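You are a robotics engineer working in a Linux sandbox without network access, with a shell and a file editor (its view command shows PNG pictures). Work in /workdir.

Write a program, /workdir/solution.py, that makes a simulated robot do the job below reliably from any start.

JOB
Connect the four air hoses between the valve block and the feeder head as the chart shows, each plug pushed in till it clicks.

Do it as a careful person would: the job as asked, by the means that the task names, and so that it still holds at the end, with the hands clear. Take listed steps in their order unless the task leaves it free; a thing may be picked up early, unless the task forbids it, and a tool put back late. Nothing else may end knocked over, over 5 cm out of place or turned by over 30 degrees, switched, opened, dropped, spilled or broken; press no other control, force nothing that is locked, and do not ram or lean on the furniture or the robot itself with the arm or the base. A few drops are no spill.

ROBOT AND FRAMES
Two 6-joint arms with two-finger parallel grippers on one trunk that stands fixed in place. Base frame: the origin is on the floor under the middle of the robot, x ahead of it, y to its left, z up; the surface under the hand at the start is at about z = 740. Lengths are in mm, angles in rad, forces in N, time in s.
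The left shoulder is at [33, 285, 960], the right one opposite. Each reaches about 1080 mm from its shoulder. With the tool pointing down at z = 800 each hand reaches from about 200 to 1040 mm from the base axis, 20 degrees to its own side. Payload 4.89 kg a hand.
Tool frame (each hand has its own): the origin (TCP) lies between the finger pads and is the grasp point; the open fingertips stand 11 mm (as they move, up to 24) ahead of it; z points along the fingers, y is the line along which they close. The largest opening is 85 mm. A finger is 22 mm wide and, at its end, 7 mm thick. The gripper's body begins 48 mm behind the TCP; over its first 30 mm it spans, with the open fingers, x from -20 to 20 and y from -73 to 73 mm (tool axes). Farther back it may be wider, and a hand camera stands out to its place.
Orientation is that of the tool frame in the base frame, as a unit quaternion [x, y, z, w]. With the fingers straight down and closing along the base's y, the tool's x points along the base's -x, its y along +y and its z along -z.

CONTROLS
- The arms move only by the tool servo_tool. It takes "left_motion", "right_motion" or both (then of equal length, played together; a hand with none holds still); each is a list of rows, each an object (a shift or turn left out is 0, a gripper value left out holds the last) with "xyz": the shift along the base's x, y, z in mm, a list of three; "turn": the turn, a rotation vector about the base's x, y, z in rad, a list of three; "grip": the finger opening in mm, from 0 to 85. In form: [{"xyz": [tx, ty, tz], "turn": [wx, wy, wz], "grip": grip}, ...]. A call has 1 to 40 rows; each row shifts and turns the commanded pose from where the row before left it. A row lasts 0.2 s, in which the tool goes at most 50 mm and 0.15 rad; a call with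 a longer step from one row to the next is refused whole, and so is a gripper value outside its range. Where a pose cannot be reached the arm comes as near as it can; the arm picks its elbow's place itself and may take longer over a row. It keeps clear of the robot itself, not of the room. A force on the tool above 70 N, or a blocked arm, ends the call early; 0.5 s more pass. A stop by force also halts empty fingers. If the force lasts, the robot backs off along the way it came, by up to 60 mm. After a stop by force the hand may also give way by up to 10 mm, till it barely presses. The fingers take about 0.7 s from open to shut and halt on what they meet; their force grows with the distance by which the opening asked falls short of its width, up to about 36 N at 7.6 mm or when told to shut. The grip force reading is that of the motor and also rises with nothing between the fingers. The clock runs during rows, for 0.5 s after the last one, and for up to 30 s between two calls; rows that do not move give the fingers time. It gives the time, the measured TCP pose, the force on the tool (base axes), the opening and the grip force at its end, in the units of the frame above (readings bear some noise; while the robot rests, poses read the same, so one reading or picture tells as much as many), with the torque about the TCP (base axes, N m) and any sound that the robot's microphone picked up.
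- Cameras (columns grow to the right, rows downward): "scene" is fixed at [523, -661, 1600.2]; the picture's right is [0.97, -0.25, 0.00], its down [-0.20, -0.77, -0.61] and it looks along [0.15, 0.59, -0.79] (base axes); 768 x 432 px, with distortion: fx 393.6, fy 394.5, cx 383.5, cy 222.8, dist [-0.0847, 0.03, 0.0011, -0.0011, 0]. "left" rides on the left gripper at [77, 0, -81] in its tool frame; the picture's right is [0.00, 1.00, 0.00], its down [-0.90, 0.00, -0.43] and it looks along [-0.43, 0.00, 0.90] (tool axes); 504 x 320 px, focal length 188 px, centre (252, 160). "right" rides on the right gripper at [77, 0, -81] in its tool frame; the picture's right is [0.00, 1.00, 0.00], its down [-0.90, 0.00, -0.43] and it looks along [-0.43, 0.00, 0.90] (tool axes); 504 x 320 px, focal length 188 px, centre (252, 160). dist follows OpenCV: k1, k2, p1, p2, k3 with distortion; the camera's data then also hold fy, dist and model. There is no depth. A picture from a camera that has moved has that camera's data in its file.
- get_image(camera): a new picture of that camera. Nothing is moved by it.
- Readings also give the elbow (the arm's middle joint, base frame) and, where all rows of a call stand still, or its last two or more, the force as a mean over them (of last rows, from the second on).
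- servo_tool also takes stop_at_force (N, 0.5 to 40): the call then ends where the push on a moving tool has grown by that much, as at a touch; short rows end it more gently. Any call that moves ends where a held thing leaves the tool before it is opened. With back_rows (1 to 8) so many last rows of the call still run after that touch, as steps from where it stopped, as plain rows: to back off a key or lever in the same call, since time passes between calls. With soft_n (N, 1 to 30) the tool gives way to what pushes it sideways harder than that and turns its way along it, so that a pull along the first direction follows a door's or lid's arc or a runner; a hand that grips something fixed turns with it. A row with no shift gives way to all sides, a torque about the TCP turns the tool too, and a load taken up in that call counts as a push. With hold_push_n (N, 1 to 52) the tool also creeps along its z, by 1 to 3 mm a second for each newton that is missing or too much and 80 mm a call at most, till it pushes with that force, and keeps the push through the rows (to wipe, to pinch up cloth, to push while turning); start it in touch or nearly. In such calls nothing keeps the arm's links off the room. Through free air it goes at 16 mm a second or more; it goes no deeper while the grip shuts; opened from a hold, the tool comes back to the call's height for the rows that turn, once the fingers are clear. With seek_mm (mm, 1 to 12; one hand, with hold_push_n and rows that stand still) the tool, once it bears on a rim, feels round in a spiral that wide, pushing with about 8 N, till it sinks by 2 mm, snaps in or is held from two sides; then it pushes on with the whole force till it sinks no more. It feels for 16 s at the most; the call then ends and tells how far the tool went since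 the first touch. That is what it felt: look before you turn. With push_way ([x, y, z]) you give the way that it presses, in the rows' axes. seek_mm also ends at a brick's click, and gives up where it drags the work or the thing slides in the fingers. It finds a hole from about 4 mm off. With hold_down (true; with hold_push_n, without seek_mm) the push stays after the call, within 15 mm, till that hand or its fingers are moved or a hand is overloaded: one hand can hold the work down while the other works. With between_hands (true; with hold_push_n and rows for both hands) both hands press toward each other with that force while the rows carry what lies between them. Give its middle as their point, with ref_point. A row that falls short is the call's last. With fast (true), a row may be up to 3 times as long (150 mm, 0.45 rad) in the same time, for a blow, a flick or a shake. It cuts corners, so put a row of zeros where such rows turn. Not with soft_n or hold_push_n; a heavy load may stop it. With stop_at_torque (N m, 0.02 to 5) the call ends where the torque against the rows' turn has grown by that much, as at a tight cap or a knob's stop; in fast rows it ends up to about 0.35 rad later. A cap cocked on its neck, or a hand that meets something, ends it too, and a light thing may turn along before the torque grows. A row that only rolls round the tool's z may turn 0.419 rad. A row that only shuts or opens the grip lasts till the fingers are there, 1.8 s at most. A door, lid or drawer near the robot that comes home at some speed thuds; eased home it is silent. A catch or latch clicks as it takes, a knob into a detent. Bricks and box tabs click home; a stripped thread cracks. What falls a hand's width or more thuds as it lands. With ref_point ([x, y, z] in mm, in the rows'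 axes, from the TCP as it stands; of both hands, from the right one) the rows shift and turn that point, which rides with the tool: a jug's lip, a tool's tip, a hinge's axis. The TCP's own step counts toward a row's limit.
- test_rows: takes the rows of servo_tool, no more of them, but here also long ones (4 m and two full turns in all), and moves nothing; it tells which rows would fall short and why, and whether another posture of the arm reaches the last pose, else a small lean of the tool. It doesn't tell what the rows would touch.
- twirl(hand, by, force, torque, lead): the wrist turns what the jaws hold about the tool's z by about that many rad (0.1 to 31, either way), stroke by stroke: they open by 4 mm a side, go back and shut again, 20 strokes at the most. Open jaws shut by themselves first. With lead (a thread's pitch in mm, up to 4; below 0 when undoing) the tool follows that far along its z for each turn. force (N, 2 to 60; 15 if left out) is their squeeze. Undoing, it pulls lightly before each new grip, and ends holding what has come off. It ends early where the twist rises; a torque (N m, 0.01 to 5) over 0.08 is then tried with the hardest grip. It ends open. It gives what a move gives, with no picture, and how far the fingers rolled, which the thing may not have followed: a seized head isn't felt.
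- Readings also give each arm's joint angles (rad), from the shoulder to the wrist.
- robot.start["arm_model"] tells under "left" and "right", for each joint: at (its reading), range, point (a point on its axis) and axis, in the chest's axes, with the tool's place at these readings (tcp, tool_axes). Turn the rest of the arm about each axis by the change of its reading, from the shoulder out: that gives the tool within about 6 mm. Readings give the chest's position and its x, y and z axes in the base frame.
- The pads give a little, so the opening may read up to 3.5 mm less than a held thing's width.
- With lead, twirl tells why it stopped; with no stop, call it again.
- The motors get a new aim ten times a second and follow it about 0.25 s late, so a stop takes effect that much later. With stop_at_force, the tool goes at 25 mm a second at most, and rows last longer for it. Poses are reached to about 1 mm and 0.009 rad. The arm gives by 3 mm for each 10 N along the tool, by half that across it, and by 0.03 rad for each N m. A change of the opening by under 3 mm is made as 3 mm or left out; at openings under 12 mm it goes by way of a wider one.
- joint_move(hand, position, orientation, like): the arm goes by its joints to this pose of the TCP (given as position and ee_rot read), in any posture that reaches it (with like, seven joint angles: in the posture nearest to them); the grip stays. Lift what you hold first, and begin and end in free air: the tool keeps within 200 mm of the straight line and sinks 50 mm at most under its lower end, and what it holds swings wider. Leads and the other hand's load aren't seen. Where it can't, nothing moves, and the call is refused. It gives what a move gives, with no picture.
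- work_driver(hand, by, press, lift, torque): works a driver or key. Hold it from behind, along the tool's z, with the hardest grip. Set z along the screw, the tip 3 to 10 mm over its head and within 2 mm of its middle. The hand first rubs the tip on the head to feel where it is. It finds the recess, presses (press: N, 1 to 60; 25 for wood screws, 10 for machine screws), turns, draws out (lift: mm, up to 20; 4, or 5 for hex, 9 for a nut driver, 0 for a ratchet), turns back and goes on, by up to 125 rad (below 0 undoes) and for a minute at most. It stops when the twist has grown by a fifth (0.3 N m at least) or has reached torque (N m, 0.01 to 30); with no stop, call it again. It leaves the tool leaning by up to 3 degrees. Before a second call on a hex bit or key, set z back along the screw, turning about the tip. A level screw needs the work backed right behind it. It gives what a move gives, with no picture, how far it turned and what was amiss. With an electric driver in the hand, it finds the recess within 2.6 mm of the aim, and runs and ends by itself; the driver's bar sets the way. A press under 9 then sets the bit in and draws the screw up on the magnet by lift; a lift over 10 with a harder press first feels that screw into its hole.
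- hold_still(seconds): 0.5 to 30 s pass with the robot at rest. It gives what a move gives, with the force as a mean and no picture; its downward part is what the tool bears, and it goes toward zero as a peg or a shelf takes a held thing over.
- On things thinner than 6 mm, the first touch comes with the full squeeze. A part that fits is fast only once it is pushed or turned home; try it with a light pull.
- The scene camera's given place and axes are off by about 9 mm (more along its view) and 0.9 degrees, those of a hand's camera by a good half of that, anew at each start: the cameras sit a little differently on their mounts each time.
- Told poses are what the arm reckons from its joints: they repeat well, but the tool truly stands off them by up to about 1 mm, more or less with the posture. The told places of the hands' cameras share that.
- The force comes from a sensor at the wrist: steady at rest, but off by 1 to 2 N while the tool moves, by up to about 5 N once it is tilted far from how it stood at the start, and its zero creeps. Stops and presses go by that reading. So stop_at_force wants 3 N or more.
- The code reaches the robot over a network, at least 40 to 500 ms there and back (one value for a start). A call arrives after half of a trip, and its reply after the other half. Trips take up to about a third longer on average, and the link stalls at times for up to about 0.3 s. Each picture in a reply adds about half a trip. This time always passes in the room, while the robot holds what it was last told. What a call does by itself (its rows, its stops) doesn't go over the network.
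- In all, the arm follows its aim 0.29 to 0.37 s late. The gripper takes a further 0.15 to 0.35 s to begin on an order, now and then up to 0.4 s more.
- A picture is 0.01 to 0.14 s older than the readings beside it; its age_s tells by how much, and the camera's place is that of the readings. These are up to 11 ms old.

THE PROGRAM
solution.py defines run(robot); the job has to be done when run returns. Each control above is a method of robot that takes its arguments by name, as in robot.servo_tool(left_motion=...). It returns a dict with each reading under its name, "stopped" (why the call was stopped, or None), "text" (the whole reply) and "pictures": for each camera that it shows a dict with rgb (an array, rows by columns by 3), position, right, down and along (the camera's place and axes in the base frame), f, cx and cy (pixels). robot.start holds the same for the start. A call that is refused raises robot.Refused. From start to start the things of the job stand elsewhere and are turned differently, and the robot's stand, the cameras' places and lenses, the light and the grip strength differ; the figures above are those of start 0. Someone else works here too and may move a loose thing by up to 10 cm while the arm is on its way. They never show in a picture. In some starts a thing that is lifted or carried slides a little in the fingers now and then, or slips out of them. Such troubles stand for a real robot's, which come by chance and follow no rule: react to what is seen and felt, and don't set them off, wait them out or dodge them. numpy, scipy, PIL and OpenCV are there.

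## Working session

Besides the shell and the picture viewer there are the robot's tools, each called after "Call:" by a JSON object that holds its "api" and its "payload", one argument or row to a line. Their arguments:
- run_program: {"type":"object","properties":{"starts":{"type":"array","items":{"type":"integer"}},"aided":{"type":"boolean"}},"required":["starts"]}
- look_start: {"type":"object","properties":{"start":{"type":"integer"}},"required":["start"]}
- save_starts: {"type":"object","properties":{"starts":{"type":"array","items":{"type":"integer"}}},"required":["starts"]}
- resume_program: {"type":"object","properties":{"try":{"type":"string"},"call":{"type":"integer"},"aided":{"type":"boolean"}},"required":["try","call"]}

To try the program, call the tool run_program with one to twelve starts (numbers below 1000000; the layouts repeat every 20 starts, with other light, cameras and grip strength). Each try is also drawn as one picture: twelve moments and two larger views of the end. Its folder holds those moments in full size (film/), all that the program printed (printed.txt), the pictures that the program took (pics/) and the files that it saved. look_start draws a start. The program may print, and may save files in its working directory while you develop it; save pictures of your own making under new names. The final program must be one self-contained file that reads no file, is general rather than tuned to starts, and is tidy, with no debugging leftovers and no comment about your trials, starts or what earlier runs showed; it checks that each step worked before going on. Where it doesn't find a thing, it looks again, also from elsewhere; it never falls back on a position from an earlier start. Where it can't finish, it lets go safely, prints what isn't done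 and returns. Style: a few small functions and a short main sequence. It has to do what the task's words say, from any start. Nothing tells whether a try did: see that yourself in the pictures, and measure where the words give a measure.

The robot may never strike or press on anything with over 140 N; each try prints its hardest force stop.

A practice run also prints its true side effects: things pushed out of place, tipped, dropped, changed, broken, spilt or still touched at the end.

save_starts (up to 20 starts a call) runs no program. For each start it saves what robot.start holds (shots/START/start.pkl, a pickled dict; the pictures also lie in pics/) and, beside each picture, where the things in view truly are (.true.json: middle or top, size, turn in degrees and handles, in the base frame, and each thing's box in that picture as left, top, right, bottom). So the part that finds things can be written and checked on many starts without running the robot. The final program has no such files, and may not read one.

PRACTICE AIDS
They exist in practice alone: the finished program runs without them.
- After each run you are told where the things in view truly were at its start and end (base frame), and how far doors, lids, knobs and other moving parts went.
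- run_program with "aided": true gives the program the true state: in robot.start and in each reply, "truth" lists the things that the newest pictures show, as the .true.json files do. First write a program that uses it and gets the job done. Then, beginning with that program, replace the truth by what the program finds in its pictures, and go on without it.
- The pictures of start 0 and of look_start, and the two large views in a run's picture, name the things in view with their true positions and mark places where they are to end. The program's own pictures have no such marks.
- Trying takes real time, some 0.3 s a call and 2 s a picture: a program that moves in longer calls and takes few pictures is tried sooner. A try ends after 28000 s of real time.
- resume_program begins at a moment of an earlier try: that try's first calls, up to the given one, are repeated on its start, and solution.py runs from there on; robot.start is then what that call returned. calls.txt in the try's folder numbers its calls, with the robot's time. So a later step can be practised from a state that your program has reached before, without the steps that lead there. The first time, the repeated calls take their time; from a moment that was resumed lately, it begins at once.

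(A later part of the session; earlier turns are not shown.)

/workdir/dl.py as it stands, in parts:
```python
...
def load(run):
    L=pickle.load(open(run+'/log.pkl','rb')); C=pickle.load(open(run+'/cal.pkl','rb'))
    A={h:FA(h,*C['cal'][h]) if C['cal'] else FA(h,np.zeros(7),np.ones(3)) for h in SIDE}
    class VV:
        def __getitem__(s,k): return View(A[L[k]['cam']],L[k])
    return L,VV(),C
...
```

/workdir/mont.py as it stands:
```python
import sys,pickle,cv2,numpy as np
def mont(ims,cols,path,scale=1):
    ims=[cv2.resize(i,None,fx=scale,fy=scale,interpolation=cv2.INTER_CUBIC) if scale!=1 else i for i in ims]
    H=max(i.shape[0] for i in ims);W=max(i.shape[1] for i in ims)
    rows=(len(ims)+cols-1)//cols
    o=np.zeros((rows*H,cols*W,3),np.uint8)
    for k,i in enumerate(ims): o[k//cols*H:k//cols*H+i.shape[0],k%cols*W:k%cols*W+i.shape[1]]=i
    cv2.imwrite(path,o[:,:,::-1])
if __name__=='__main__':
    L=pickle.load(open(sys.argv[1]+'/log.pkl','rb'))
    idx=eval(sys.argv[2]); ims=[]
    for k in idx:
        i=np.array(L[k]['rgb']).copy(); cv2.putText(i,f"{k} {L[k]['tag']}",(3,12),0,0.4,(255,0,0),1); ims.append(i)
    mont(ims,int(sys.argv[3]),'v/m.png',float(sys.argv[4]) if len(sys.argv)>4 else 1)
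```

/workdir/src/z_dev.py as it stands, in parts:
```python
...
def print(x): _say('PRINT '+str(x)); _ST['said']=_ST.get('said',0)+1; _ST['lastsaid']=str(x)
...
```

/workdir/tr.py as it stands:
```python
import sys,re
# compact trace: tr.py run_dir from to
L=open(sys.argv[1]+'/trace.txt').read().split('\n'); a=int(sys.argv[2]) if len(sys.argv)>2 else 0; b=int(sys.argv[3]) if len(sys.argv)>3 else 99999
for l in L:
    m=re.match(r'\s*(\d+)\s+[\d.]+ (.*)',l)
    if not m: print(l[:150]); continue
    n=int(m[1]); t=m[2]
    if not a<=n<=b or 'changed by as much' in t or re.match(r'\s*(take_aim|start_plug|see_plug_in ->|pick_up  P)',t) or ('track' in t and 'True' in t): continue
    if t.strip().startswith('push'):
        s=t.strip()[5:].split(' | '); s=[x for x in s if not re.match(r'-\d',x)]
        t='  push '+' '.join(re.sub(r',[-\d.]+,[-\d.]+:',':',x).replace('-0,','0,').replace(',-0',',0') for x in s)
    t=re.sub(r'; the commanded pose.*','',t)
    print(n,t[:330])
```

Call:
{"api": "run_program", "payload": {
  "starts": [1,2,5,10,17,18,6,9],
  "aided": true
}}

```text
start 1: the program ran to its end; ended at 981 s after 552 calls; force stops 0; side effects: none; picture: runs/014_start1/film.png
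truly, at the start (base frame, mm): red hose middle [525.0, 312.0, 743.0]; red plug middle [534.0, 174.0, 747.0], turned 163.0 degrees; red plug middle [439.0, 204.0, 747.0], turned 163.0 degrees; yellow hose middle [658.0, -195.0, 743.0]; yellow plug middle [795.0, -211.0, 747.0], turned -118.0 degrees; yellow plug middle [748.0, -299.0, 747.0], turned -118.0 degrees; blue hose middle [627.0, 469.0, 743.0]; blue plug middle [732.0, 558.0, 747.0], turned -71.0 degrees; blue plug middle [764.0, 463.0, 747.0], turned -71.0 degrees; green hose middle [503.0, -151.0, 743.0]; green plug middle [462.0, -20.0, 747.0], turned -4.0 degrees; green plug middle [561.0, -26.0, 747.0], turned -4.0 degrees; feeder head middle [703.0, 13.0, 805.0], turned -117.0 degrees; valve block middle [683.0, 250.0, 801.0], turned -75.0 degrees
truly, at the end (base frame, mm): red hose middle [530.0, 173.0, 763.0]; red plug middle [619.0, 302.0, 788.0], turned -73.0 degrees; red plug middle [667.0, 57.0, 788.0], turned -117.0 degrees; yellow hose middle [556.0, 169.0, 775.0]; yellow plug middle [688.0, 98.0, 788.0], turned -116.0 degrees; yellow plug middle [632.0, 259.0, 788.0], turned -75.0 degrees; blue hose middle [546.0, 102.0, 769.0]; blue plug middle [626.0, -25.0, 788.0], turned -118.0 degrees; blue plug middle [644.0, 214.0, 788.0], turned -73.0 degrees; green hose middle [530.0, 104.0, 763.0]; green plug middle [657.0, 170.0, 788.0], turned -74.0 degrees; green plug middle [646.0, 16.0, 788.0], turned -116.0 degrees
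3 All four hoses are connected.

start 2: the program ran to its end; ended at 923 s after 521 calls; force stops 0; side effects: none; picture: runs/014_start2/film.png
truly, at the start (base frame, mm): red hose middle [465.0, 86.0, 743.0]; red plug middle [522.0, -40.0, 747.0], turned -177.0 degrees; red plug middle [423.0, -45.0, 747.0], turned -177.0 degrees; yellow hose middle [458.0, -446.0, 743.0]; yellow plug middle [578.0, -379.0, 747.0], turned -82.0 degrees; yellow plug middle [592.0, -478.0, 747.0], turned -82.0 degrees; blue hose middle [658.0, 272.0, 743.0]; blue plug middle [796.0, 267.0, 747.0], turned -113.0 degrees; blue plug middle [757.0, 175.0, 747.0], turned -113.0 degrees; green hose middle [528.0, -283.0, 743.0]; green plug middle [438.0, -179.0, 747.0], turned 20.0 degrees; green plug middle [532.0, -145.0, 747.0], turned 20.0 degrees; valve block middle [631.0, 24.0, 801.0], turned -80.0 degrees; feeder head middle [655.0, -197.0, 805.0], turned -90.0 degrees
truly, at the end (base frame, mm): red hose middle [477.0, -70.0, 764.0]; red plug middle [569.0, 82.0, 788.0], turned -77.0 degrees; red plug middle [605.0, -174.0, 788.0], turned -91.0 degrees; yellow hose middle [487.0, -61.0, 771.0]; yellow plug middle [604.0, -127.0, 788.0], turned -91.0 degrees; yellow plug middle [579.0, 37.0, 788.0], turned -79.0 degrees; blue hose middle [497.0, -142.0, 782.0]; blue plug middle [603.0, -265.0, 788.0], turned -92.0 degrees; blue plug middle [589.0, -8.0, 788.0], turned -77.0 degrees; green hose middle [482.0, -114.0, 766.0]; green plug middle [597.0, -53.0, 788.0], turned -79.0 degrees; green plug middle [603.0, -219.0, 788.0], turned -92.0 degrees
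1 All four hoses are connected.

start 5: the program ran to its end; ended at 1037 s after 543 calls; force stops 0; side effects: none; picture: runs/014_start5/film.png
truly, at the start (base frame, mm): red hose middle [551.0, 297.0, 743.0]; red plug middle [630.0, 184.0, 747.0], turned -166.0 degrees; red plug middle [533.0, 161.0, 747.0], turned -166.0 degrees; yellow hose middle [689.0, -330.0, 743.0]; yellow plug middle [765.0, -215.0, 747.0], turned -55.0 degrees; yellow plug middle [823.0, -296.0, 747.0], turned -54.0 degrees; blue hose middle [750.0, 427.0, 743.0]; blue plug middle [869.0, 496.0, 747.0], turned -81.0 degrees; blue plug middle [885.0, 398.0, 747.0], turned -81.0 degrees; green hose middle [569.0, -135.0, 743.0]; green plug middle [526.0, -4.0, 747.0], turned -3.0 degrees; green plug middle [626.0, -9.0, 747.0], turned -3.0 degrees; valve block middle [785.0, 262.0, 801.0], turned -70.0 degrees
truly, at the end (base frame, mm): red hose middle [605.0, 160.0, 764.0]; red plug middle [714.0, 308.0, 788.0], turned -68.0 degrees; red plug middle [720.0, 41.0, 788.0], turned -87.0 degrees; yellow hose middle [624.0, 170.0, 767.0]; yellow plug middle [716.0, 87.0, 788.0], turned -87.0 degrees; yellow plug middle [730.0, 265.0, 787.0], turned -68.0 degrees; blue hose middle [643.0, 85.0, 774.0]; blue plug middle [725.0, -50.0, 788.0], turned -88.0 degrees; blue plug middle [748.0, 222.0, 788.0], turned -68.0 degrees; green hose middle [624.0, 70.0, 765.0]; green plug middle [764.0, 179.0, 788.0], turned -68.0 degrees; green plug middle [721.0, -5.0, 788.0], turned -86.0 degrees
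2 All four hoses are connected.

start 10: the program ran to its end; ended at 852 s after 484 calls; force stops 0; side effects: none; picture: runs/014_start10/film.png
truly, at the start (base frame, mm): red hose middle [566.0, 234.0, 743.0]; red plug middle [585.0, 98.0, 747.0], turned 167.0 degrees; red plug middle [488.0, 121.0, 747.0], turned 167.0 degrees; yellow hose middle [612.0, -225.0, 745.0]; yellow plug middle [745.0, -236.0, 747.0], turned -117.0 degrees; yellow plug middle [716.0, -315.0, 748.0], turned -111.0 degrees; blue hose middle [653.0, 381.0, 743.0]; blue plug middle [784.0, 424.0, 747.0], turned -93.0 degrees; blue plug middle [778.0, 324.0, 747.0], turned -93.0 degrees; green hose middle [612.0, -247.0, 744.0]; green plug middle [512.0, -156.0, 748.0], turned 27.0 degrees; green plug middle [590.0, -112.0, 748.0], turned 28.0 degrees; valve block middle [662.0, 93.0, 801.0], turned -90.0 degrees; feeder head middle [774.0, -82.0, 805.0], turned -85.0 degrees
truly, at the end (base frame, mm): red hose middle [559.0, 35.0, 763.0]; red plug middle [610.0, 181.0, 788.0], turned -89.0 degrees; red plug middle [720.0, -63.0, 788.0], turned -86.0 degrees; yellow hose middle [570.0, 17.0, 787.0]; yellow plug middle [716.0, -18.0, 788.0], turned -85.0 degrees; yellow plug middle [609.0, 135.0, 787.0], turned -89.0 degrees; blue hose middle [575.0, -56.0, 778.0]; blue plug middle [729.0, -155.0, 788.0], turned -86.0 degrees; blue plug middle [610.0, 89.0, 788.0], turned -88.0 degrees; green hose middle [555.0, -66.0, 763.0]; green plug middle [610.0, 43.0, 787.0], turned -89.0 degrees; green plug middle [725.0, -109.0, 788.0], turned -85.0 degrees
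1 All four hoses are connected.

start 17: the program ran to its end; ended at 1935 s after 1279 calls; force stops 1, the hardest at 70 N; side effects: none; picture: runs/014_start17/film.png
truly, at the start (base frame, mm): red hose middle [560.0, 157.0, 743.0]; red plug middle [583.0, 21.0, 747.0], turned 168.0 degrees; red plug middle [485.0, 41.0, 747.0], turned 168.0 degrees; yellow hose middle [561.0, -275.0, 743.0]; yellow plug middle [693.0, -236.0, 747.0], turned -95.0 degrees; yellow plug middle [685.0, -336.0, 747.0], turned -95.0 degrees; blue hose middle [539.0, 353.0, 743.0]; blue plug middle [662.0, 415.0, 747.0], turned -84.0 degrees; blue plug middle [672.0, 315.0, 747.0], turned -84.0 degrees; green hose middle [522.0, -6.0, 743.0]; green plug middle [480.0, 117.0, 747.0], turned 5.0 degrees; green plug middle [580.0, 126.0, 747.0], turned 5.0 degrees; valve block middle [677.0, 179.0, 801.0], turned -72.0 degrees; feeder head middle [701.0, -45.0, 805.0], turned -93.0 degrees
truly, at the end (base frame, mm): red hose middle [517.0, 86.0, 764.0]; red plug middle [607.0, 229.0, 788.0], turned -73.0 degrees; red plug middle [653.0, -20.0, 788.0], turned -93.0 degrees; yellow hose middle [529.0, 99.0, 770.0]; yellow plug middle [654.0, 26.0, 788.0], turned -93.0 degrees; yellow plug middle [621.0, 186.0, 788.0], turned -73.0 degrees; blue hose middle [550.0, 13.0, 779.0]; blue plug middle [649.0, -112.0, 788.0], turned -94.0 degrees; blue plug middle [635.0, 141.0, 788.0], turned -71.0 degrees; green hose middle [495.0, 18.0, 776.0]; green plug middle [651.0, -66.0, 788.0], turned -92.0 degrees; green plug middle [520.0, 182.0, 749.0], turned 140.0 degrees
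20 Not done: green hose at 4

start 18: the program ran to its end; ended at 1005 s after 566 calls; force stops 0; side effects: none; picture: runs/014_start18/film.png
truly, at the start (base frame, mm): red hose middle [510.0, 94.0, 743.0]; red plug middle [597.0, -21.0, 747.0], turned -171.0 degrees; red plug middle [498.0, -37.0, 747.0], turned -171.0 degrees; yellow hose middle [577.0, -251.0, 743.0]; yellow plug middle [715.0, -247.0, 747.0], turned -110.0 degrees; yellow plug middle [682.0, -341.0, 747.0], turned -110.0 degrees; blue hose middle [616.0, 420.0, 743.0]; blue plug middle [752.0, 395.0, 747.0], turned -122.0 degrees; blue plug middle [699.0, 310.0, 747.0], turned -122.0 degrees; green hose middle [567.0, -61.0, 743.0]; green plug middle [481.0, 53.0, 747.0], turned 10.0 degrees; green plug middle [580.0, 70.0, 747.0], turned 10.0 degrees; valve block middle [689.0, 152.0, 801.0], turned -63.0 degrees
truly, at the end (base frame, mm): red hose middle [538.0, 18.0, 763.0]; red plug middle [612.0, 190.0, 788.0], turned -63.0 degrees; red plug middle [670.0, -74.0, 788.0], turned -94.0 degrees; yellow hose middle [554.0, 38.0, 770.0]; yellow plug middle [673.0, -28.0, 788.0], turned -95.0 degrees; yellow plug middle [633.0, 150.0, 787.0], turned -63.0 degrees; blue hose middle [564.0, -37.0, 779.0]; blue plug middle [662.0, -166.0, 788.0], turned -96.0 degrees; blue plug middle [653.0, 108.0, 788.0], turned -62.0 degrees; green hose middle [554.0, -14.0, 765.0]; green plug middle [675.0, 68.0, 788.0], turned 117.0 degrees; green plug middle [666.0, -120.0, 788.0], turned 86.0 degrees
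1 All four hoses are connected.

start 6: the program ran to its end; ended at 1167 s after 640 calls; force stops 0; side effects: none; picture: runs/014_start6/film.png
truly, at the start (base frame, mm): red hose middle [685.0, 304.0, 744.0]; red plug middle [692.0, 164.0, 747.0], turned 163.0 degrees; red plug middle [602.0, 198.0, 748.0], turned 163.0 degrees; yellow hose middle [795.0, -289.0, 743.0]; yellow plug middle [908.0, -210.0, 747.0], turned -76.0 degrees; yellow plug middle [931.0, -307.0, 747.0], turned -76.0 degrees; blue hose middle [642.0, 336.0, 744.0]; blue plug middle [739.0, 435.0, 747.0], turned -65.0 degrees; blue plug middle [780.0, 344.0, 748.0], turned -66.0 degrees; green hose middle [592.0, -175.0, 743.0]; green plug middle [594.0, -37.0, 747.0], turned -22.0 degrees; green plug middle [687.0, -75.0, 747.0], turned -22.0 degrees; feeder head middle [843.0, -40.0, 805.0], turned -122.0 degrees
truly, at the end (base frame, mm): red hose middle [678.0, 137.0, 764.0]; red plug middle [768.0, 251.0, 788.0], turned -78.0 degrees; red plug middle [812.0, 6.0, 788.0], turned -122.0 degrees; yellow hose middle [704.0, 121.0, 776.0]; yellow plug middle [837.0, 45.0, 788.0], turned -122.0 degrees; yellow plug middle [778.0, 207.0, 788.0], turned -77.0 degrees; blue hose middle [688.0, 66.0, 768.0]; blue plug middle [763.0, -71.0, 788.0], turned -123.0 degrees; blue plug middle [788.0, 162.0, 788.0], turned -77.0 degrees; green hose middle [671.0, 50.0, 763.0]; green plug middle [797.0, 117.0, 788.0], turned -78.0 degrees; green plug middle [787.0, -32.0, 788.0], turned -122.0 degrees
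6 All four hoses are connected.

start 9: the program ran to its end; ended at 985 s after 565 calls; force stops 0; side effects: none; picture: runs/014_start9/film.png
truly, at the start (base frame, mm): red hose middle [378.0, 240.0, 743.0]; red plug middle [479.0, 146.0, 747.0], turned -154.0 degrees; red plug middle [389.0, 103.0, 747.0], turned -154.0 degrees; yellow hose middle [539.0, -272.0, 743.0]; yellow plug middle [677.0, -273.0, 747.0], turned -111.0 degrees; yellow plug middle [640.0, -366.0, 747.0], turned -111.0 degrees; blue hose middle [617.0, 496.0, 743.0]; blue plug middle [755.0, 491.0, 747.0], turned -113.0 degrees; blue plug middle [715.0, 399.0, 747.0], turned -113.0 degrees; green hose middle [527.0, -36.0, 743.0]; green plug middle [463.0, 68.0, 747.0], turned 24.0 degrees; green plug middle [554.0, 109.0, 747.0], turned 24.0 degrees; feeder head middle [635.0, -39.0, 805.0], turned -118.0 degrees; valve block middle [651.0, 205.0, 801.0], turned -82.0 degrees
truly, at the end (base frame, mm): red hose middle [484.0, 103.0, 761.0]; red plug middle [591.0, 267.0, 788.0], turned -82.0 degrees; red plug middle [572.0, -6.0, 788.0], turned -105.0 degrees; yellow hose middle [490.0, 137.0, 770.0]; yellow plug middle [584.0, 39.0, 788.0], turned -105.0 degrees; yellow plug middle [598.0, 222.0, 788.0], turned -83.0 degrees; blue hose middle [484.0, 51.0, 779.0]; blue plug middle [550.0, -95.0, 788.0], turned -106.0 degrees; blue plug middle [604.0, 176.0, 788.0], turned -82.0 degrees; green hose middle [473.0, 80.0, 764.0]; green plug middle [609.0, 130.0, 788.0], turned -82.0 degrees; green plug middle [561.0, -51.0, 788.0], turned -104.0 degrees
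2 All four hoses are connected.
```

```bash
cd /workdir; cat > pr.py <<'EOF'
import sys,re,glob
# setbacks with one line of context
for d in sorted(glob.glob(f'runs/{sys.argv[1]}_start*')):
    L=open(d+'/trace.txt').read().split('\n'); n=sum(' lay_down ' in l for l in L); ph=sum(' press_home  ' in l for l in L)
    print('==',d[5:],'lay',n,'press',ph)
    if len(sys.argv)>2 and d.split('start')[1] in sys.argv[2:]: continue
    ctx=''
    for l in L:
        m=re.match(r'\s*(\d+)\s+[\d.]+ (.*)',l)
        if not m: print(l[:150]); continue
        t=m[2].strip()
        if re.match(r'(pick_up  |lay_down|bring_to|take_aim|start_plug|press_home|let_go)',t): ctx=re.sub(r'P\(.*?\)|\[v.*?\]','',t)[:40]
        if t.startswith('.') and 'heard: snap' not in t: print(m[1],ctx,'|',re.sub(r'stopped in row|; the comm.*|\(\w+ hand\): ','',t)[:130])
        elif t.startswith('PRINT') and 'All four' not in t and 'in the way' not in t: print(m[1],ctx,'|',t[6:110])
EOF
python3 pr.py 014 17; cat > ends.py <<'EOF'
import sys,glob,pickle,cv2,numpy as np
from mont import mont
ims=[]
for d in sorted(glob.glob(f'runs/{sys.argv[1]}_start*')):
    L=pickle.load(open(d+'/log.pkl','rb'))
    i=np.array(L[-5]['rgb']).copy()[:250,40:460]; i=np.ascontiguousarray(i); cv2.putText(i,d.split('start')[1],(3,16),0,0.6,(255,0,255),2); ims.append(i)
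mont(ims,4,'v/m.png',0.9)
EOF
python3 ends.py 014
```

```text
== 014_start1 lay 2 press 2
374 bring_to  left blue@FOOT | . left [584.5, 422.8, 791.2] F[-0.6, 0.3, -0.9] w0.0  2 the held thing left the tool
376 lay_down  left blue | the plug slipped out

== 014_start10 lay 1 press 1

== 014_start17 lay 6 press 1
== 014_start18 lay 2 press 3

== 014_start2 lay 0 press 3

== 014_start5 lay 1 press 3
468 press_home  yellow@LIFT | the right hand fell short of its goal

== 014_start6 lay 2 press 0
256 pick_up    blue@3 | . left [669.0, 308.6, 779.5] F[-0.2, -0.1, 0.8] w0.0  2 the held thing left the tool
256 pick_up    blue@3 | blue hose: the fingers missed the plug
291 pick_up    blue@3 | blue hose: the fingers missed the plug
327 pick_up    blue@3 | blue hose: the fingers missed the plug
363 pick_up    blue@3 | blue hose: the fingers missed the plug
399 pick_up    blue@3 | blue hose: the fingers missed the plug

== 014_start9 lay 3 press 2
212 lay_down  right green  | . right [501.4, -26.6, 778.1] F[3.1, 3.7, 2.0] w14.8  8 GUARD
```

View /workdir/v/m.png

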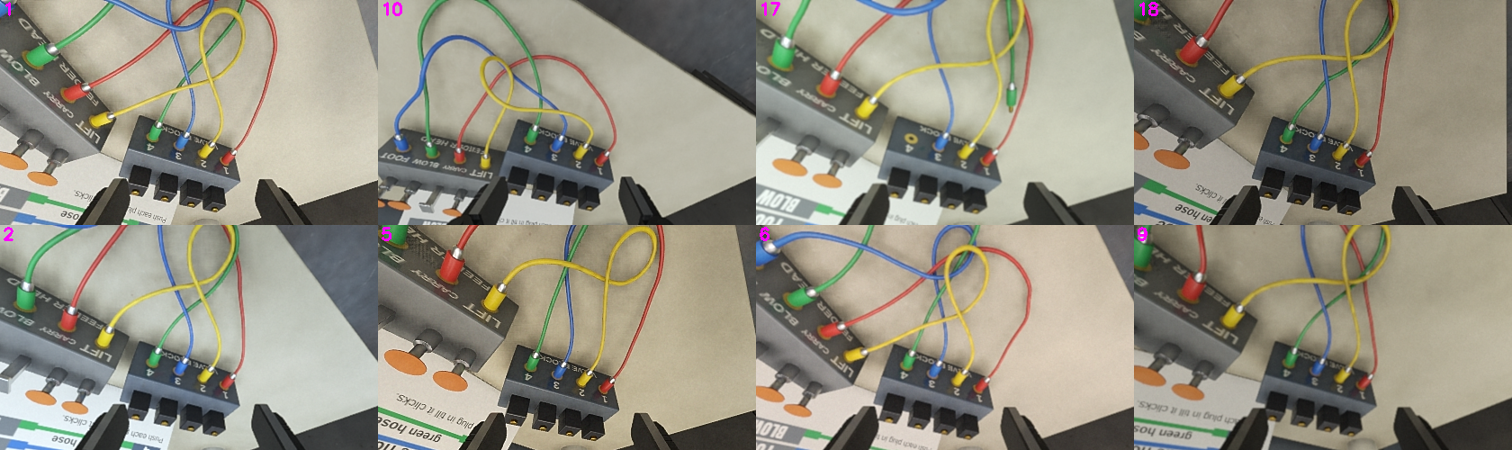

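```bash
cd /workdir && python3 tr.py runs/014_start17 0 480 | grep -v 'push\|inspect\|touch_down\|let_go' | cut -c1-165 | sed 's/moved\[[^]]*\]//' | head -90
```

```text
28 survey [B(638.9,166.7,787.5 y17.8) B(661.1,-43.6,787.7 y-2.6)][[545.77, 669.08] [545.77, -523.69]][[-6.799, -1.65, 10.754, -0.001, 0.002, 0.009, 0.002, 0.96, 1.0,
28 connect  red
33  fit [v13 v14] P(485.2,42.7,746.8 y-101.2 p-0.3 s0.80)  err[0.83, -0.21, -0.18] dy0.8 truepitch0
33  fit [v13 v14] P(583.3,22.2,746.6 y-101.2 p0.4 s0.76)  err[1.23, 0.05, -0.45] dy0.8 truepitch0
39   fit [v15 v16 v17] P(484.9,43.3,747.8 y-100.6 p-2.8 s0.67)  err[0.26, -0.62, 0.84] dy1.4 truepitch0
39    hose 7 of 1633
39   plan G(right [-91.0, 0.0, 15.0] o27.0 True w85.3) at [-2.0, -0.0, -0.0] dyaw 10
43   fit [v15 v16 v17 v18] P(485.0,43.2,747.6 y-101.2 p-0.6 s0.66)  err[0.29, -0.47, 0.6] dy0.8 truepitch0
48  pick_up -> G(right [-91.0, 0.0, 15.0] o27.0 True w14.7)
48  bring_to  right red@CARRY
51   fit [v19] P(622.9,-42.2,887.4 y-4.0 p-1.8 s0.86)  err[2.45, -0.14, -1.56] dy-1.0 truepitch-1 free [-6.08, -0.28, 6.33]-4.1
81  fit [v21 v22] P(640.4,48.7,747.1 y-29.9 p1.6 s0.83)  err[-0.16, -0.63, 0.12] dy-0.9 truepitch0
88   fit [v23 v24 v25] P(640.4,48.8,746.9 y-29.5 p0.5 s0.81)  err[-0.15, -0.55, -0.08] dy-0.5 truepitch0
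88    hose 7 of 1815
88   plan G(left [-9.0, 0.0, 15.0] o30.0 True w85.3) at [-2.0, -1.0, 1.0] dyaw 20
91   fit [v23 v24 v25 v26] P(640.4,48.8,747.2 y-29.4 p1.1 s0.81)  err[-0.2, -0.58, 0.24] dy-0.4 truepitch0
96  pick_up -> G(left [-9.0, 0.0, 15.0] o30.0 True w14.7)
96  bring_to  left red@1
99   fit [v27] P(581.5,197.0,887.6 y19.0 p-0.5 s0.89)  err[-1.1, 0.09, 0.56] dy2.0 truepitch0 free [-4.25, -0.26, 0.76]-0.9
122 connect  green
127  fit [v29 v30] P(521.0,47.5,749.4 y141.0 p-13.7 s0.75)  err[-0.07, -0.15, -0.04] dy1.0 truepitch-10
127  fit [v29 v30] P(529.7,63.6,747.7 y156.1 p-10.0 s0.77)  err[-0.9, 1.01, -0.51] dy2.1 truepitch0
133   fit [v31 v32 v33] P(521.0,47.7,750.4 y141.5 p-11.2 s0.76)  err[-0.1, -0.28, 1.0] dy1.5 truepitch-10
133    hose 0 of 1033
133   plan G(right [141.0, 0.0, 15.0] o24.0 True w85.3) at [-1.0, -0.0, -3.0] dyaw 0
137   fit [v31 v32 v33 v34] P(521.1,47.8,749.2 y140.9 p-10.0 s0.76)  err[0.15, -0.4, -0.21] dy0.9 truepitch-10
142  pick_up -> G(right [141.0, 0.0, 15.0] o24.0 False w14.1)
142  lay_down  right green [v31 v32 v33]
142   free_spot -> P(551.1,107.8,749.2 y140.9 p-10.0 s0.00)
143     . right [548.0, 81.4, 779.9] F[0.5, 1.0, -0.1] w0.0 stopped in row 4 (right hand): the held thing left the tool
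144   PRINT something is in the way of the right hand
153  fit [v35 v36] P(533.8,80.8,748.9 y142.0 p-6.1 s0.79)  err[-0.26, 0.51, -0.44] dy4.0 truepitch-8
153  fit [v35 v36] P(554.5,92.6,747.3 y141.9 p-6.6 s0.77)  err[-0.88, 0.4, -0.77] dy-1.1 truepitch0
159   fit [v37 v38 v39] P(533.8,80.9,748.7 y141.0 p-9.9 s0.73)  err[-0.17, 0.35, -0.67] dy3.0 truepitch-8
159    hose 0 of 880
159   plan G(left [121.0, 0.0, 15.0] o30.0 True w84.8) at [-1.0, 1.0, -2.0] dyaw -20
162   fit [v37 v38 v39 v40] P(534.1,81.1,748.5 y141.1 p-9.5 s0.74)  err[-0.23, 0.01, -0.92] dy3.1 truepitch-8
167   !! pick_up: the fingers missed the plug
167  PRINT green hose: the fingers missed the plug
190  fit [v47 v48] P(530.0,81.5,748.2 y136.4 p-9.0 s0.84)  err[-0.53, 0.34, -1.25] dy1.4 truepitch-9
190  fit [v47 v48] P(555.4,93.5,746.6 y142.1 p-5.6 s0.79)  err[-0.82, 0.56, -1.53] dy-0.9 truepitch0
196   fit [v49 v50 v51] P(529.9,81.5,749.1 y136.4 p-10.4 s0.73)  err[-0.59, 0.47, -0.43] dy1.4 truepitch-9
196    hose 0 of 812
196   plan G(right [146.0, 0.0, 15.0] o27.0 True w85.3) at [-1.0, -0.0, -2.0] dyaw 10
200   fit [v49 v50 v51 v52] P(529.9,81.4,748.9 y136.3 p-9.1 s0.72)  err[-0.58, 0.51, -0.59] dy1.3 truepitch-9
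205  pick_up -> G(right [146.0, 0.0, 15.0] o27.0 False w14.7)
205  lay_down  right green [v49 v50 v51]
206   free_spot -> P(499.9,61.3,759.7 y136.3 p-9.1 s0.00)
216  fit [v53 v54] P(499.2,61.1,748.5 y148.6 p-8.1 s0.78)  err[-0.25, 0.38, -0.89] dy1.6 truepitch-8
216  fit [v53 v54] P(557.5,95.5,747.5 y136.9 p-8.1 s0.71)  err[-1.61, 0.95, -0.75] dy-3.1 truepitch0
222   fit [v55 v56 v57] P(499.0,61.1,749.1 y148.4 p-9.6 s0.68)  err[-0.16, 0.56, -0.29] dy1.4 truepitch-8
222    hose 0 of 799
222   plan G(right [148.0, 0.0, 15.0] o24.0 True w26.5) at [-2.0, 0.0, -2.0] dyaw 0
226   fit [v55 v56 v57 v58] P(499.0,61.2,748.7 y148.5 p-7.5 s0.68)  err[-0.11, 0.39, -0.63] dy1.5 truepitch-8
231  pick_up -> G(right [148.0, 0.0, 15.0] o24.0 True w14.7)
231  bring_to  right green@4
234   fit [v59] P(610.4,109.4,886.7 y17.8 p-15.5 s0.56)  err[-1.83, -0.2, -2.17] dy1.8 truepitch-8 free [-3.07, -0.34, 0.55]-15.8
234   !! take_aim: the plug does not show in the fingers
234  PRINT green hose: the plug does not show in the fingers
234   lay_down  right green
234    free_spot -> P(572.4,110.4,886.7 y17.6 p-0.1 s0.00)
258  fit [v66 v67] P(600.5,192.9,747.9 y48.9 p3.5 s0.83)  err[-1.49, -0.21, 0.03] dy-0.1 truepitch0
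258  fit [v66 v67] P(577.8,116.1,750.8 y6.7 p-15.4 s0.84)  err[-0.92, -0.57, -0.14] dy0.7 truepitch-16
264   fit [v68 v69 v70] P(577.8,115.9,750.4 y6.7 p-15.1 s0.82)  err[-0.77, -0.78, -0.55] dy0.7 truepitch-16
264    hose 7 of 964
264   plan G(right [7.0, 0.0, 15.0] o24.0 True w84.8) at [-1.0, -0.0, -3.0] dyaw 0
268   fit [v68 v69 v70 v71] P(577.7,116.1,750.5 y6.3 p-15.3 s0.81)  err[-0.85, -0.58, -0.41] dy0.3 truepitch-16
273  pick_up -> G(right [7.0, 0.0, 15.0] o24.0 False w14.7)
273  lay_down  right green [v68 v69 v70]
274   free_spot -> P(577.5,76.0,760.0 y6.3 p-15.3 s0.00)
284  fit [v72 v73] P(596.5,187.4,747.8 y51.0 p3.6 s0.83)  err[-1.12, 0.29, -0.12] dy0.0 truepitch0
284  fit [v72 v73] P(580.7,79.5,750.2 y-2.5 p-14.4 s0.84)  err[-0.71, -0.7, -0.71] dy1.5 truepitch-16
290   fit [v74 v75 v76] P(580.8,79.7,749.9 y-2.3 p-14.7 s0.81)  err[-0.59, -0.55, -0.93] dy1.7 truepitch-16
290    hose 7 of 972
290   plan G(right [-2.0, 0.0, 15.0] o24.0 True w26.5) at [-1.0, -0.0, -3.0] dyaw 0
294   fit [v74 v75 v76 v77] P(580.8,79.6,749.8 y-2.4 p-14.8 s0.80)  err[-0.52, -0.59, -1.06] dy1.6 truepitch-16
299  pick_up -> G(right [-2.0, 0.0, 15.0] o24.0 True w14.7)
299  bring_to  right green@BLOW
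302   fit [v78] P(620.3,-41.8,887.7 y-2.9 p-22.4 s0.61)  err[1.83, -0.97, -2.52] dy2.1 truepitch-16 free [-21.07, -0.05, 13.69]-24.6
395  press_home  green@BLOW
401    fit [v80 v81] P(640.3,-65.9,786.5 y-2.3 p6.0 s0.86)  err[-1.14, 0.04, 0.84] dy-1.3 truepitch5
409   hold_block left 3
442  fit [v82 v83] P(605.8,174.1,748.4 y68.1 p15.5 s0.84)  err[-4.2, 2.22, 0.93] dy-117.9 truepitch8
448   fit [v84 v85 v86] P(605.3,173.8,748.9 y68.5 p12.7 s0.77)  err[-4.63, 2.62, 1.28] dy-117.5 truepitch8
448    hose 0 of 418
448   plan G(left [58.0, 0.0, 30.0] o27.0 False w85.3) at [-2.0, 0.0, 1.0] dyaw -10
452   fit [v84 v85 v86 v87] P(605.6,173.5,749.0 y67.5 p9.2 s0.78)  err[-4.89, 2.14, 1.12] dy-118.5 truepitch8
457  pick_up -> G(left [58.0, 0.0, 30.0] o27.0 False w14.7)
457  lay_down  left green [v84 v85 v86]
458   free_spot -> P(545.6,143.5,759.0 y67.5 p9.2 s0.00)
```

```bash
cd /workdir && python3 tr.py runs/014_start6 225 440 | grep -v 'push\|inspect\|let_go\|PRINT' | cut -c1-150 | sed 's/moved\[[^]]*\]//' | head -50; python3 tr.py runs/014_start5 445 500 | cut -c1-200; grep 'track B' runs/014_start9/trace.txt | awk '{print $1,$4,$5}' | tr '\n' ' '
```

```text
236 connect  blue
242  fit [v51 v52] P(671.6,319.5,748.9 y73.3 p-4.2 s0.72)  err[-0.05, -0.32, 0.73] dy0.3 truepitch-3
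242  fit [v51 v52] P(649.4,326.6,747.2 y40.4 p-6.9 s0.72)  err[-0.35, -0.77, 0.14] dy-0.6 truepitch0
248   fit [v53 v54 v55] P(671.6,319.6,747.2 y74.0 p-2.7 s0.82)  err[0.17, -0.31, -0.96] dy1.0 truepitch-3
248    hose 7 of 1159
248   plan G(left [74.0, 0.0, 15.0] o24.0 True w85.1) at [-3.0, 0.0, 0.0] dyaw 0
251   fit [v53 v54 v55 v56] P(671.4,319.6,747.6 y73.7 p-3.4 s0.82)  err[0.04, -0.13, -0.51] dy0.7 truepitch-3
255   touch_down -> 9.65
256     . left [669.0, 308.6, 779.5] F[-0.2, -0.1, 0.8] w0.0 stopped in row 2 (left hand): the held thing left the tool
256   !! pick_up: the fingers missed the plug
277  fit [v63 v64] P(650.1,326.8,748.0 y39.7 p2.2 s0.85)  err[-0.39, -0.44, 1.06] dy-1.3 truepitch0
277  fit [v63 v64] P(672.4,320.7,748.2 y72.3 p-0.7 s0.86)  err[0.13, -0.13, 0.04] dy0.3 truepitch-3
283   fit [v65 v66 v67] P(672.5,321.0,747.1 y72.7 p-2.0 s0.82)  err[0.45, -0.2, -0.97] dy0.7 truepitch-3
283    hose 6 of 1127
283   plan G(left [93.0, 0.0, 15.0] o30.0 True w85.1) at [-2.0, -1.0, 0.0] dyaw 20
286   fit [v65 v66 v67 v68] P(672.1,320.8,748.1 y72.4 p-2.9 s0.82)  err[0.13, 0.18, -0.02] dy0.4 truepitch-3
290   touch_down -> 9.35
291   !! pick_up: the fingers missed the plug
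313  fit [v75 v76] P(650.0,327.2,747.9 y39.3 p2.7 s0.84)  err[0.65, -0.69, 0.83] dy-0.7 truepitch0
313  fit [v75 v76] P(674.3,322.5,748.0 y70.6 p-0.3 s0.85)  err[-0.05, -0.17, -0.13] dy0.6 truepitch-2
319   fit [v77 v78 v79] P(674.3,322.6,747.6 y70.9 p-1.3 s0.82)  err[0.0, -0.19, -0.47] dy0.9 truepitch-2
319    hose 6 of 1138
319   plan G(left [111.0, 0.0, 15.0] o36.0 True w85.1) at [-1.0, -1.0, -0.0] dyaw 40
322   fit [v77 v78 v79 v80] P(673.9,322.3,748.5 y70.7 p-2.3 s0.82)  err[-0.4, 0.15, 0.39] dy0.7 truepitch-2
326   touch_down -> 7.55
327   !! pick_up: the fingers missed the plug
349  fit [v87 v88] P(649.9,327.1,748.0 y39.6 p1.9 s0.84)  err[0.47, -0.71, 1.01] dy-0.4 truepitch0
349  fit [v87 v88] P(678.9,324.0,748.2 y69.0 p-0.2 s0.85)  err[0.22, 0.27, 0.03] dy1.0 truepitch-3
355   fit [v89 v90 v91] P(679.2,324.1,747.3 y69.0 p-1.4 s0.81)  err[0.46, 0.03, -0.79] dy1.0 truepitch-3
355    hose 6 of 1077
355   plan G(left [79.0, 0.0, 15.0] o27.0 True w85.1) at [-2.0, -0.0, 0.0] dyaw 10
358   fit [v89 v90 v91 v92] P(678.8,324.0,748.2 y68.6 p-3.0 s0.81)  err[0.16, 0.38, 0.03] dy0.6 truepitch-3
362   touch_down -> 8.85
363   !! pick_up: the fingers missed the plug
385  fit [v99 v100] P(649.9,327.7,747.9 y40.0 p2.2 s0.84)  err[0.02, 0.34, -0.11] dy0.0 truepitch0
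385  fit [v99 v100] P(679.5,325.0,747.9 y67.8 p-0.2 s0.85)  err[0.11, 0.58, -0.26] dy0.8 truepitch-3
391   fit [v101 v102 v103] P(679.8,324.8,747.8 y67.9 p-1.3 s0.81)  err[0.04, 0.28, -0.3] dy0.9 truepitch-3
391    hose 7 of 1124
391   plan G(left [98.0, 0.0, 15.0] o33.0 True w85.1) at [-1.0, -1.0, -0.0] dyaw 30
394   fit [v101 v102 v103 v104] P(679.5,324.7,748.3 y67.7 p-2.7 s0.82)  err[-0.21, 0.48, 0.17] dy0.7 truepitch-3
398   touch_down -> 8.35
399   !! pick_up: the fingers missed the plug
421  fit [v111 v112] P(649.6,327.9,748.6 y39.7 p1.5 s0.84)  err[0.11, -0.74, 0.63] dy-0.3 truepitch0
421  fit [v111 v112] P(681.8,324.5,748.9 y68.2 p-1.3 s0.85)  err[-0.28, 0.22, 0.75] dy0.2 truepitch-3
427   fit [v113 v114 v115] P(682.0,324.9,748.1 y68.4 p-1.4 s0.82)  err[0.22, 0.16, -0.01] dy0.4 truepitch-3
427    hose 5 of 1073
427   plan G(left [78.0, 0.0, 15.0] o27.0 True w85.1) at [-2.0, -0.0, -1.0] dyaw 10
430   fit [v113 v114 v115 v116] P(681.8,324.9,748.4 y68.0 p-3.1 s0.82)  err[0.06, 0.27, 0.29] dy-0.0 truepitch-3
434   touch_down -> 3.75
435  pick_up -> G(left [78.0, 0.0, 15.0] o27.0 False w14.7)
451   push 0.5:5,0,1 0.9:7,0,1 2.7:8,-1,2 3.7:8,-2,2 4.0:10,0,1 4.9:14,-1,1 5.2:15,-1,2 5.5:19,-1,2 7.9:17,1,1 8.2:19,-1,1 10.0:20,0,2 10.0:0,6,-1
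455  press_home  yellow@LIFT
462    fit [v83 v84] P(711.4,85.2,788.4 y5.5 p4.7 s0.85) moved[-0.32, -0.77, 0.98] err[0.84, -0.67, 0.39] dy0.5 truepitch1
468    PRINT the right hand fell short of its goal
469   hold_block right 0
477   push 8.2:0,0,0 8.1:4,1,1 8.1:10,1,2 8.2:13,0,2 8.3:16,0,2 9.6:17,1,0 11.1:17,1,0snap 11.1:0,0,-3
487  fit [v85 v86] P(713.7,-164.5,748.0 y-32.4 p-2.6 s0.86) moved[-0.74, 0.29, 0.59] err[0.33, -0.78, 0.01] dy-0.4 truepitch0
493   fit [v87 v88 v89] P(713.9,-164.7,746.6 y-31.6 p-2.9 s0.81) moved[0.35, -0.07, -1.34] err[0.67, -0.86, -1.32] dy0.4 truepitch0
493    hose 7 of 1313
493   plan G(left [-32.0, 0.0, 15.0] o24.0 True w23.9) at [-3.0, 0.0, 1.0] dyaw 0
497   fit [v87 v88 v89 v90] P(714.1,-164.6,746.3 y-31.9 p-1.5 s0.80) moved[0.13, 0.2, -0.35] err[0.76, -0.65, -1.69] dy0.1 truepitch0

50 B(598.8,-20.8,787.6 y-27.4) 53 B(598.8,-20.7,787.8 y-27.4) 94 B(611.0,199.9,787.7 y7.7) 97 B(611.0,199.9,787.7 y7.6) 166 B(610.9,199.8,787.8 y7.6) 169 B(610.9,199.8,787.8 y7.6) 265 B(576.7,-30.8,787.7 y-14.6) 268 B(576.6,-30.7,787.7 y-14.5) 312 B(610.8,200.0,787.9 y7.7) 315 B(610.9,199.9,787.7 y7.7) 353 B(610.5,199.6,787.8 y7.7) 400 B(576.5,-30.3,787.8 y-14.6) 403 B(576.6,-30.5,787.7 y-14.6) 430 B(577.0,-30.5,787.5 y-14.4) 478 B(577.6,-31.3,787.8 y-14.0) 481 B(577.6,-31.2,787.7 y-14.1) 525 B(610.8,199.7,787.9 y7.8) 528 B(610.8,199.8,787.8 y7.7) 557 B(610.5,199.9,787.7 y7.6) 564 B(577.7,-31.2,787.5 y-14.0) 
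```

```bash
cd /workdir && python3 tr.py runs/014_start9 160 270 | grep -v 'push\|inspect\|let_go\|PRINT' | cut -c1-130 | sed 's/moved\[[^]]*\]//;s/err.*//' | head -50; cat > sh2.py <<'EOF'
import sys,pickle,cv2,numpy as np
from mont import mont
# sh2.py "014_start6:56,57 014_start9:3" cols scale
ims=[]
for part in sys.argv[1].split():
    r,ks=part.split(':'); L=pickle.load(open(f'runs/{r}/log.pkl','rb'))
    for k in ks.split(','):
        i=np.array(L[int(k)]['rgb']).copy(); cv2.putText(i,f"{r.split('start')[1]}:v{k}",(3,14),0,0.5,(255,0,255),1); ims.append(i)
mont(ims,int(sys.argv[2]),'v/m.png',float(sys.argv[3]) if len(sys.argv)>3 else 1)
EOF
python3 sh2.py "014_start6:53,56 014_start17:15,31,68,84" 3
```

```text
162   touch_down -> 0.45
163  pick_up -> G(left [122.0, 0.0, 15.0] o24.0 True w14.8)
163  bring_to  left green@4
166   fit [v41] P(576.1,150.0,887.6 y8.9 p0.1 s0.82)  
194  fit [v43 v44] P(591.9,101.6,748.5 y-138.7 p-8.2 s0.81)  
200   fit [v45 v46 v47] P(592.2,101.4,747.8 y-139.3 p-10.4 s0.82)  
200    hose 1 of 1096
200   plan G(right [41.0, 0.0, 30.0] o24.0 False w85.2) at [3.0, -0.0, 3.0] dyaw -180
205   fit [v45 v46 v47 v48] P(592.7,101.4,748.6 y-142.8 p9.7 s0.79)  
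209   touch_down -> 0.32
210  pick_up -> G(right [41.0, 0.0, 30.0] o24.0 False w14.8)
210  lay_down  right green [v45 v46 v47]
211   free_spot -> P(502.5,-29.1,758.7 y-142.8 p9.6 s0.00)
212     . right [501.4, -26.6, 778.1] F[3.1, 3.7, 2.0] w14.8 stopped in row 8 (right hand): GUARD
223  fit [v49 v50] P(528.6,-19.5,747.6 y-23.8 p3.4 s0.79)  
229   fit [v51 v52 v53] P(528.3,-19.5,747.7 y-24.1 p3.4 s0.81)  
229    hose 6 of 584
229   plan G(right [126.0, -15.0, -0.0] o33.0 False w85.2) at [1.0, -1.0, 3.0] dyaw 150
232   fit [v51 v52 v53 v54] P(528.6,-19.5,747.1 y-24.0 p1.0 s0.81)  
236   touch_down -> -0.79
237  pick_up -> G(right [126.0, -15.0, -0.0] o33.0 False w14.0)
237  lay_down  right green [v51 v52 v53]
239   free_spot -> P(478.2,-69.7,757.3 y-24.1 p0.8 s0.00)
248  fit [v55 v56] P(480.8,-66.5,748.1 y-51.8 p0.0 s0.83)  
254   fit [v57 v58 v59] P(480.9,-66.8,748.0 y-52.5 p0.7 s0.79)  
254    hose 7 of 665
254   plan G(right [-53.0, 0.0, 15.0] o24.0 True w85.2) at [-2.0, -0.0, -1.0] dyaw 0
257   fit [v57 v58 v59 v60] P(481.4,-66.8,746.4 y-52.2 p0.3 s0.80)  
261   touch_down -> 0.55
262  pick_up -> G(right [-53.0, 0.0, 15.0] o24.0 True w14.8)
262  bring_to  right green@BLOW
265   fit [v61] P(559.3,-1.0,887.3 y-27.3 p-0.9 s0.82)  
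```

View /workdir/v/m.png

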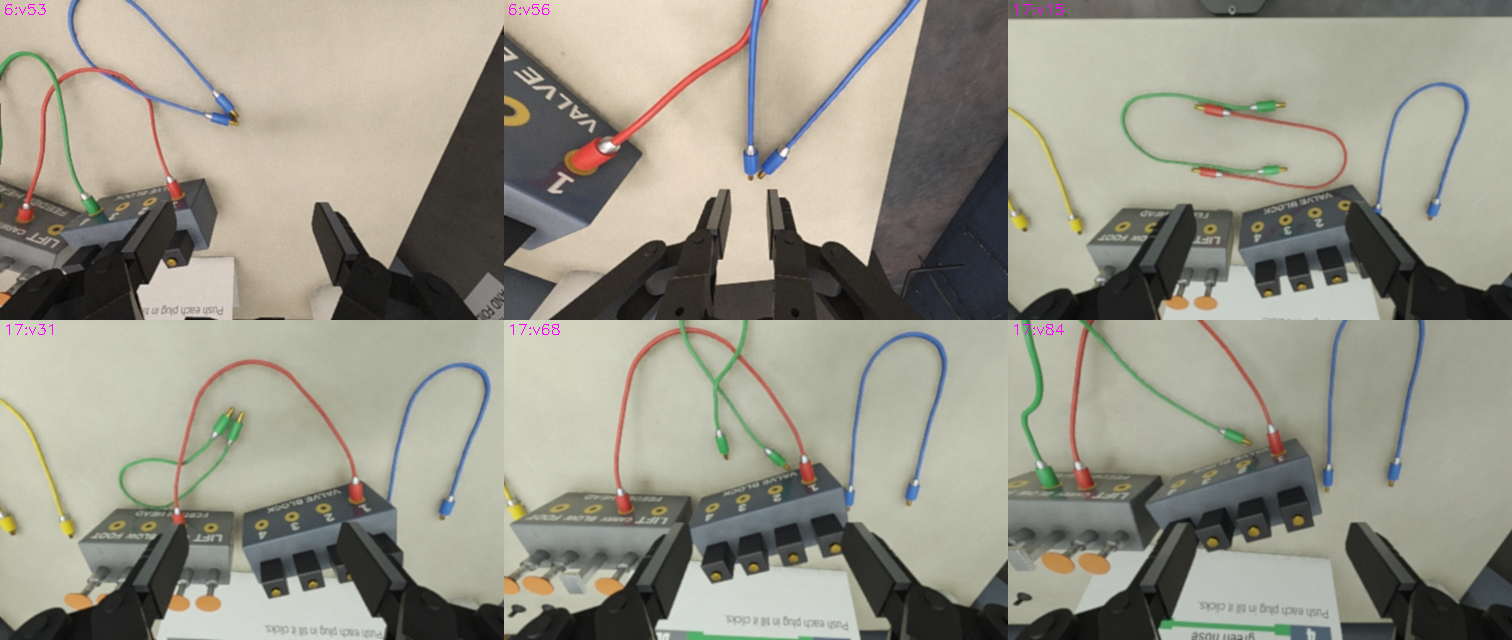

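```bash
cd /workdir && python3 tr.py runs/014_start17 458 1300 | grep 'plan\|!!\|PRINT\|  \. \|connect\|free_spot\|pick_up ->\|touch' | grep -v '!!' | cut -c1-140 | head -70; python3 sh2.py "014_start9:45,49,55 014_start17:88,150,220" 3
```

```text
458   free_spot -> P(545.6,143.5,759.0 y67.5 p9.2 s0.00)
463 connect  blue
473   plan G(left [-44.0, 0.0, 15.0] o36 True w85.3) at [-1.0, 1.0, 1.0] dyaw -50
480   touch_down -> -0.25
481  pick_up -> G(left [-44.0, 0.0, 15.0] o36 True w14.7)
519   plan G(left [41.0, 0.0, 15.0] o24.0 True w85.3) at [-3.0, -0.0, 1.0] dyaw 0
526   touch_down -> 0.75
527  pick_up -> G(left [41.0, 0.0, 15.0] o24.0 True w14.7)
554 connect  yellow
567   plan G(right [-5.0, 0.0, 15.0] o24.0 True w85.3) at [-3.0, -0.0, 1.0] dyaw 0
574   touch_down -> 0.05
575  pick_up -> G(right [-5.0, 0.0, 15.0] o24.0 True w14.7)
614   plan G(left [-43.0, 0.0, 15.0] o24.0 True w23.5) at [-3.0, 0.0, 1.0] dyaw 0
622   touch_down -> 0.45
623  pick_up -> G(left [-43.0, 0.0, 15.0] o24.0 True w14.7)
664 connect  red
664 connect  green
675   plan G(left [63.0, 0.0, -0.0] o24.0 False w85.3) at [-4.0, 0.0, -6.0] dyaw 0
678  PRINT green hose: the plug is no longer where it was seen
704   plan G(left [53.0, 0.0, 15.0] o27.0 False w85.3) at [-2.0, 0.0, -3.0] dyaw -10
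711   touch_down -> 0.35
712  pick_up -> G(left [53.0, 0.0, 15.0] o27.0 False w14.7)
713   free_spot -> P(477.1,204.6,758.9 y63.2 p8.1 s0.00)
714     . left [492.3, 184.2, 777.7] F[0.5, -0.4, 0.1] w14.7 stopped in row 5 (left hand): GUARD
715   PRINT something is in the way of the left hand
743  PRINT green hose: the plug is no longer where it was seen
781  PRINT green hose: the plug is no longer where it was seen
819  PRINT green hose: the plug is no longer where it was seen
857  PRINT green hose: the plug is no longer where it was seen
895  PRINT green hose: the plug is no longer where it was seen
933  PRINT green hose: the plug is no longer where it was seen
946 connect  blue
946 connect  yellow
960 connect  red
960 connect  green
985  PRINT green hose: the plug is no longer where it was seen
1023  PRINT green hose: the plug is no longer where it was seen
1061  PRINT green hose: the plug is no longer where it was seen
1099  PRINT green hose: the plug is no longer where it was seen
1137  PRINT green hose: the plug is no longer where it was seen
1175  PRINT green hose: the plug is no longer where it was seen
1213  PRINT green hose: the plug is no longer where it was seen
1251  PRINT green hose: the plug is no longer where it was seen
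1264 connect  blue
1264 connect  yellow
1279 PRINT Not done: green hose at 4
```

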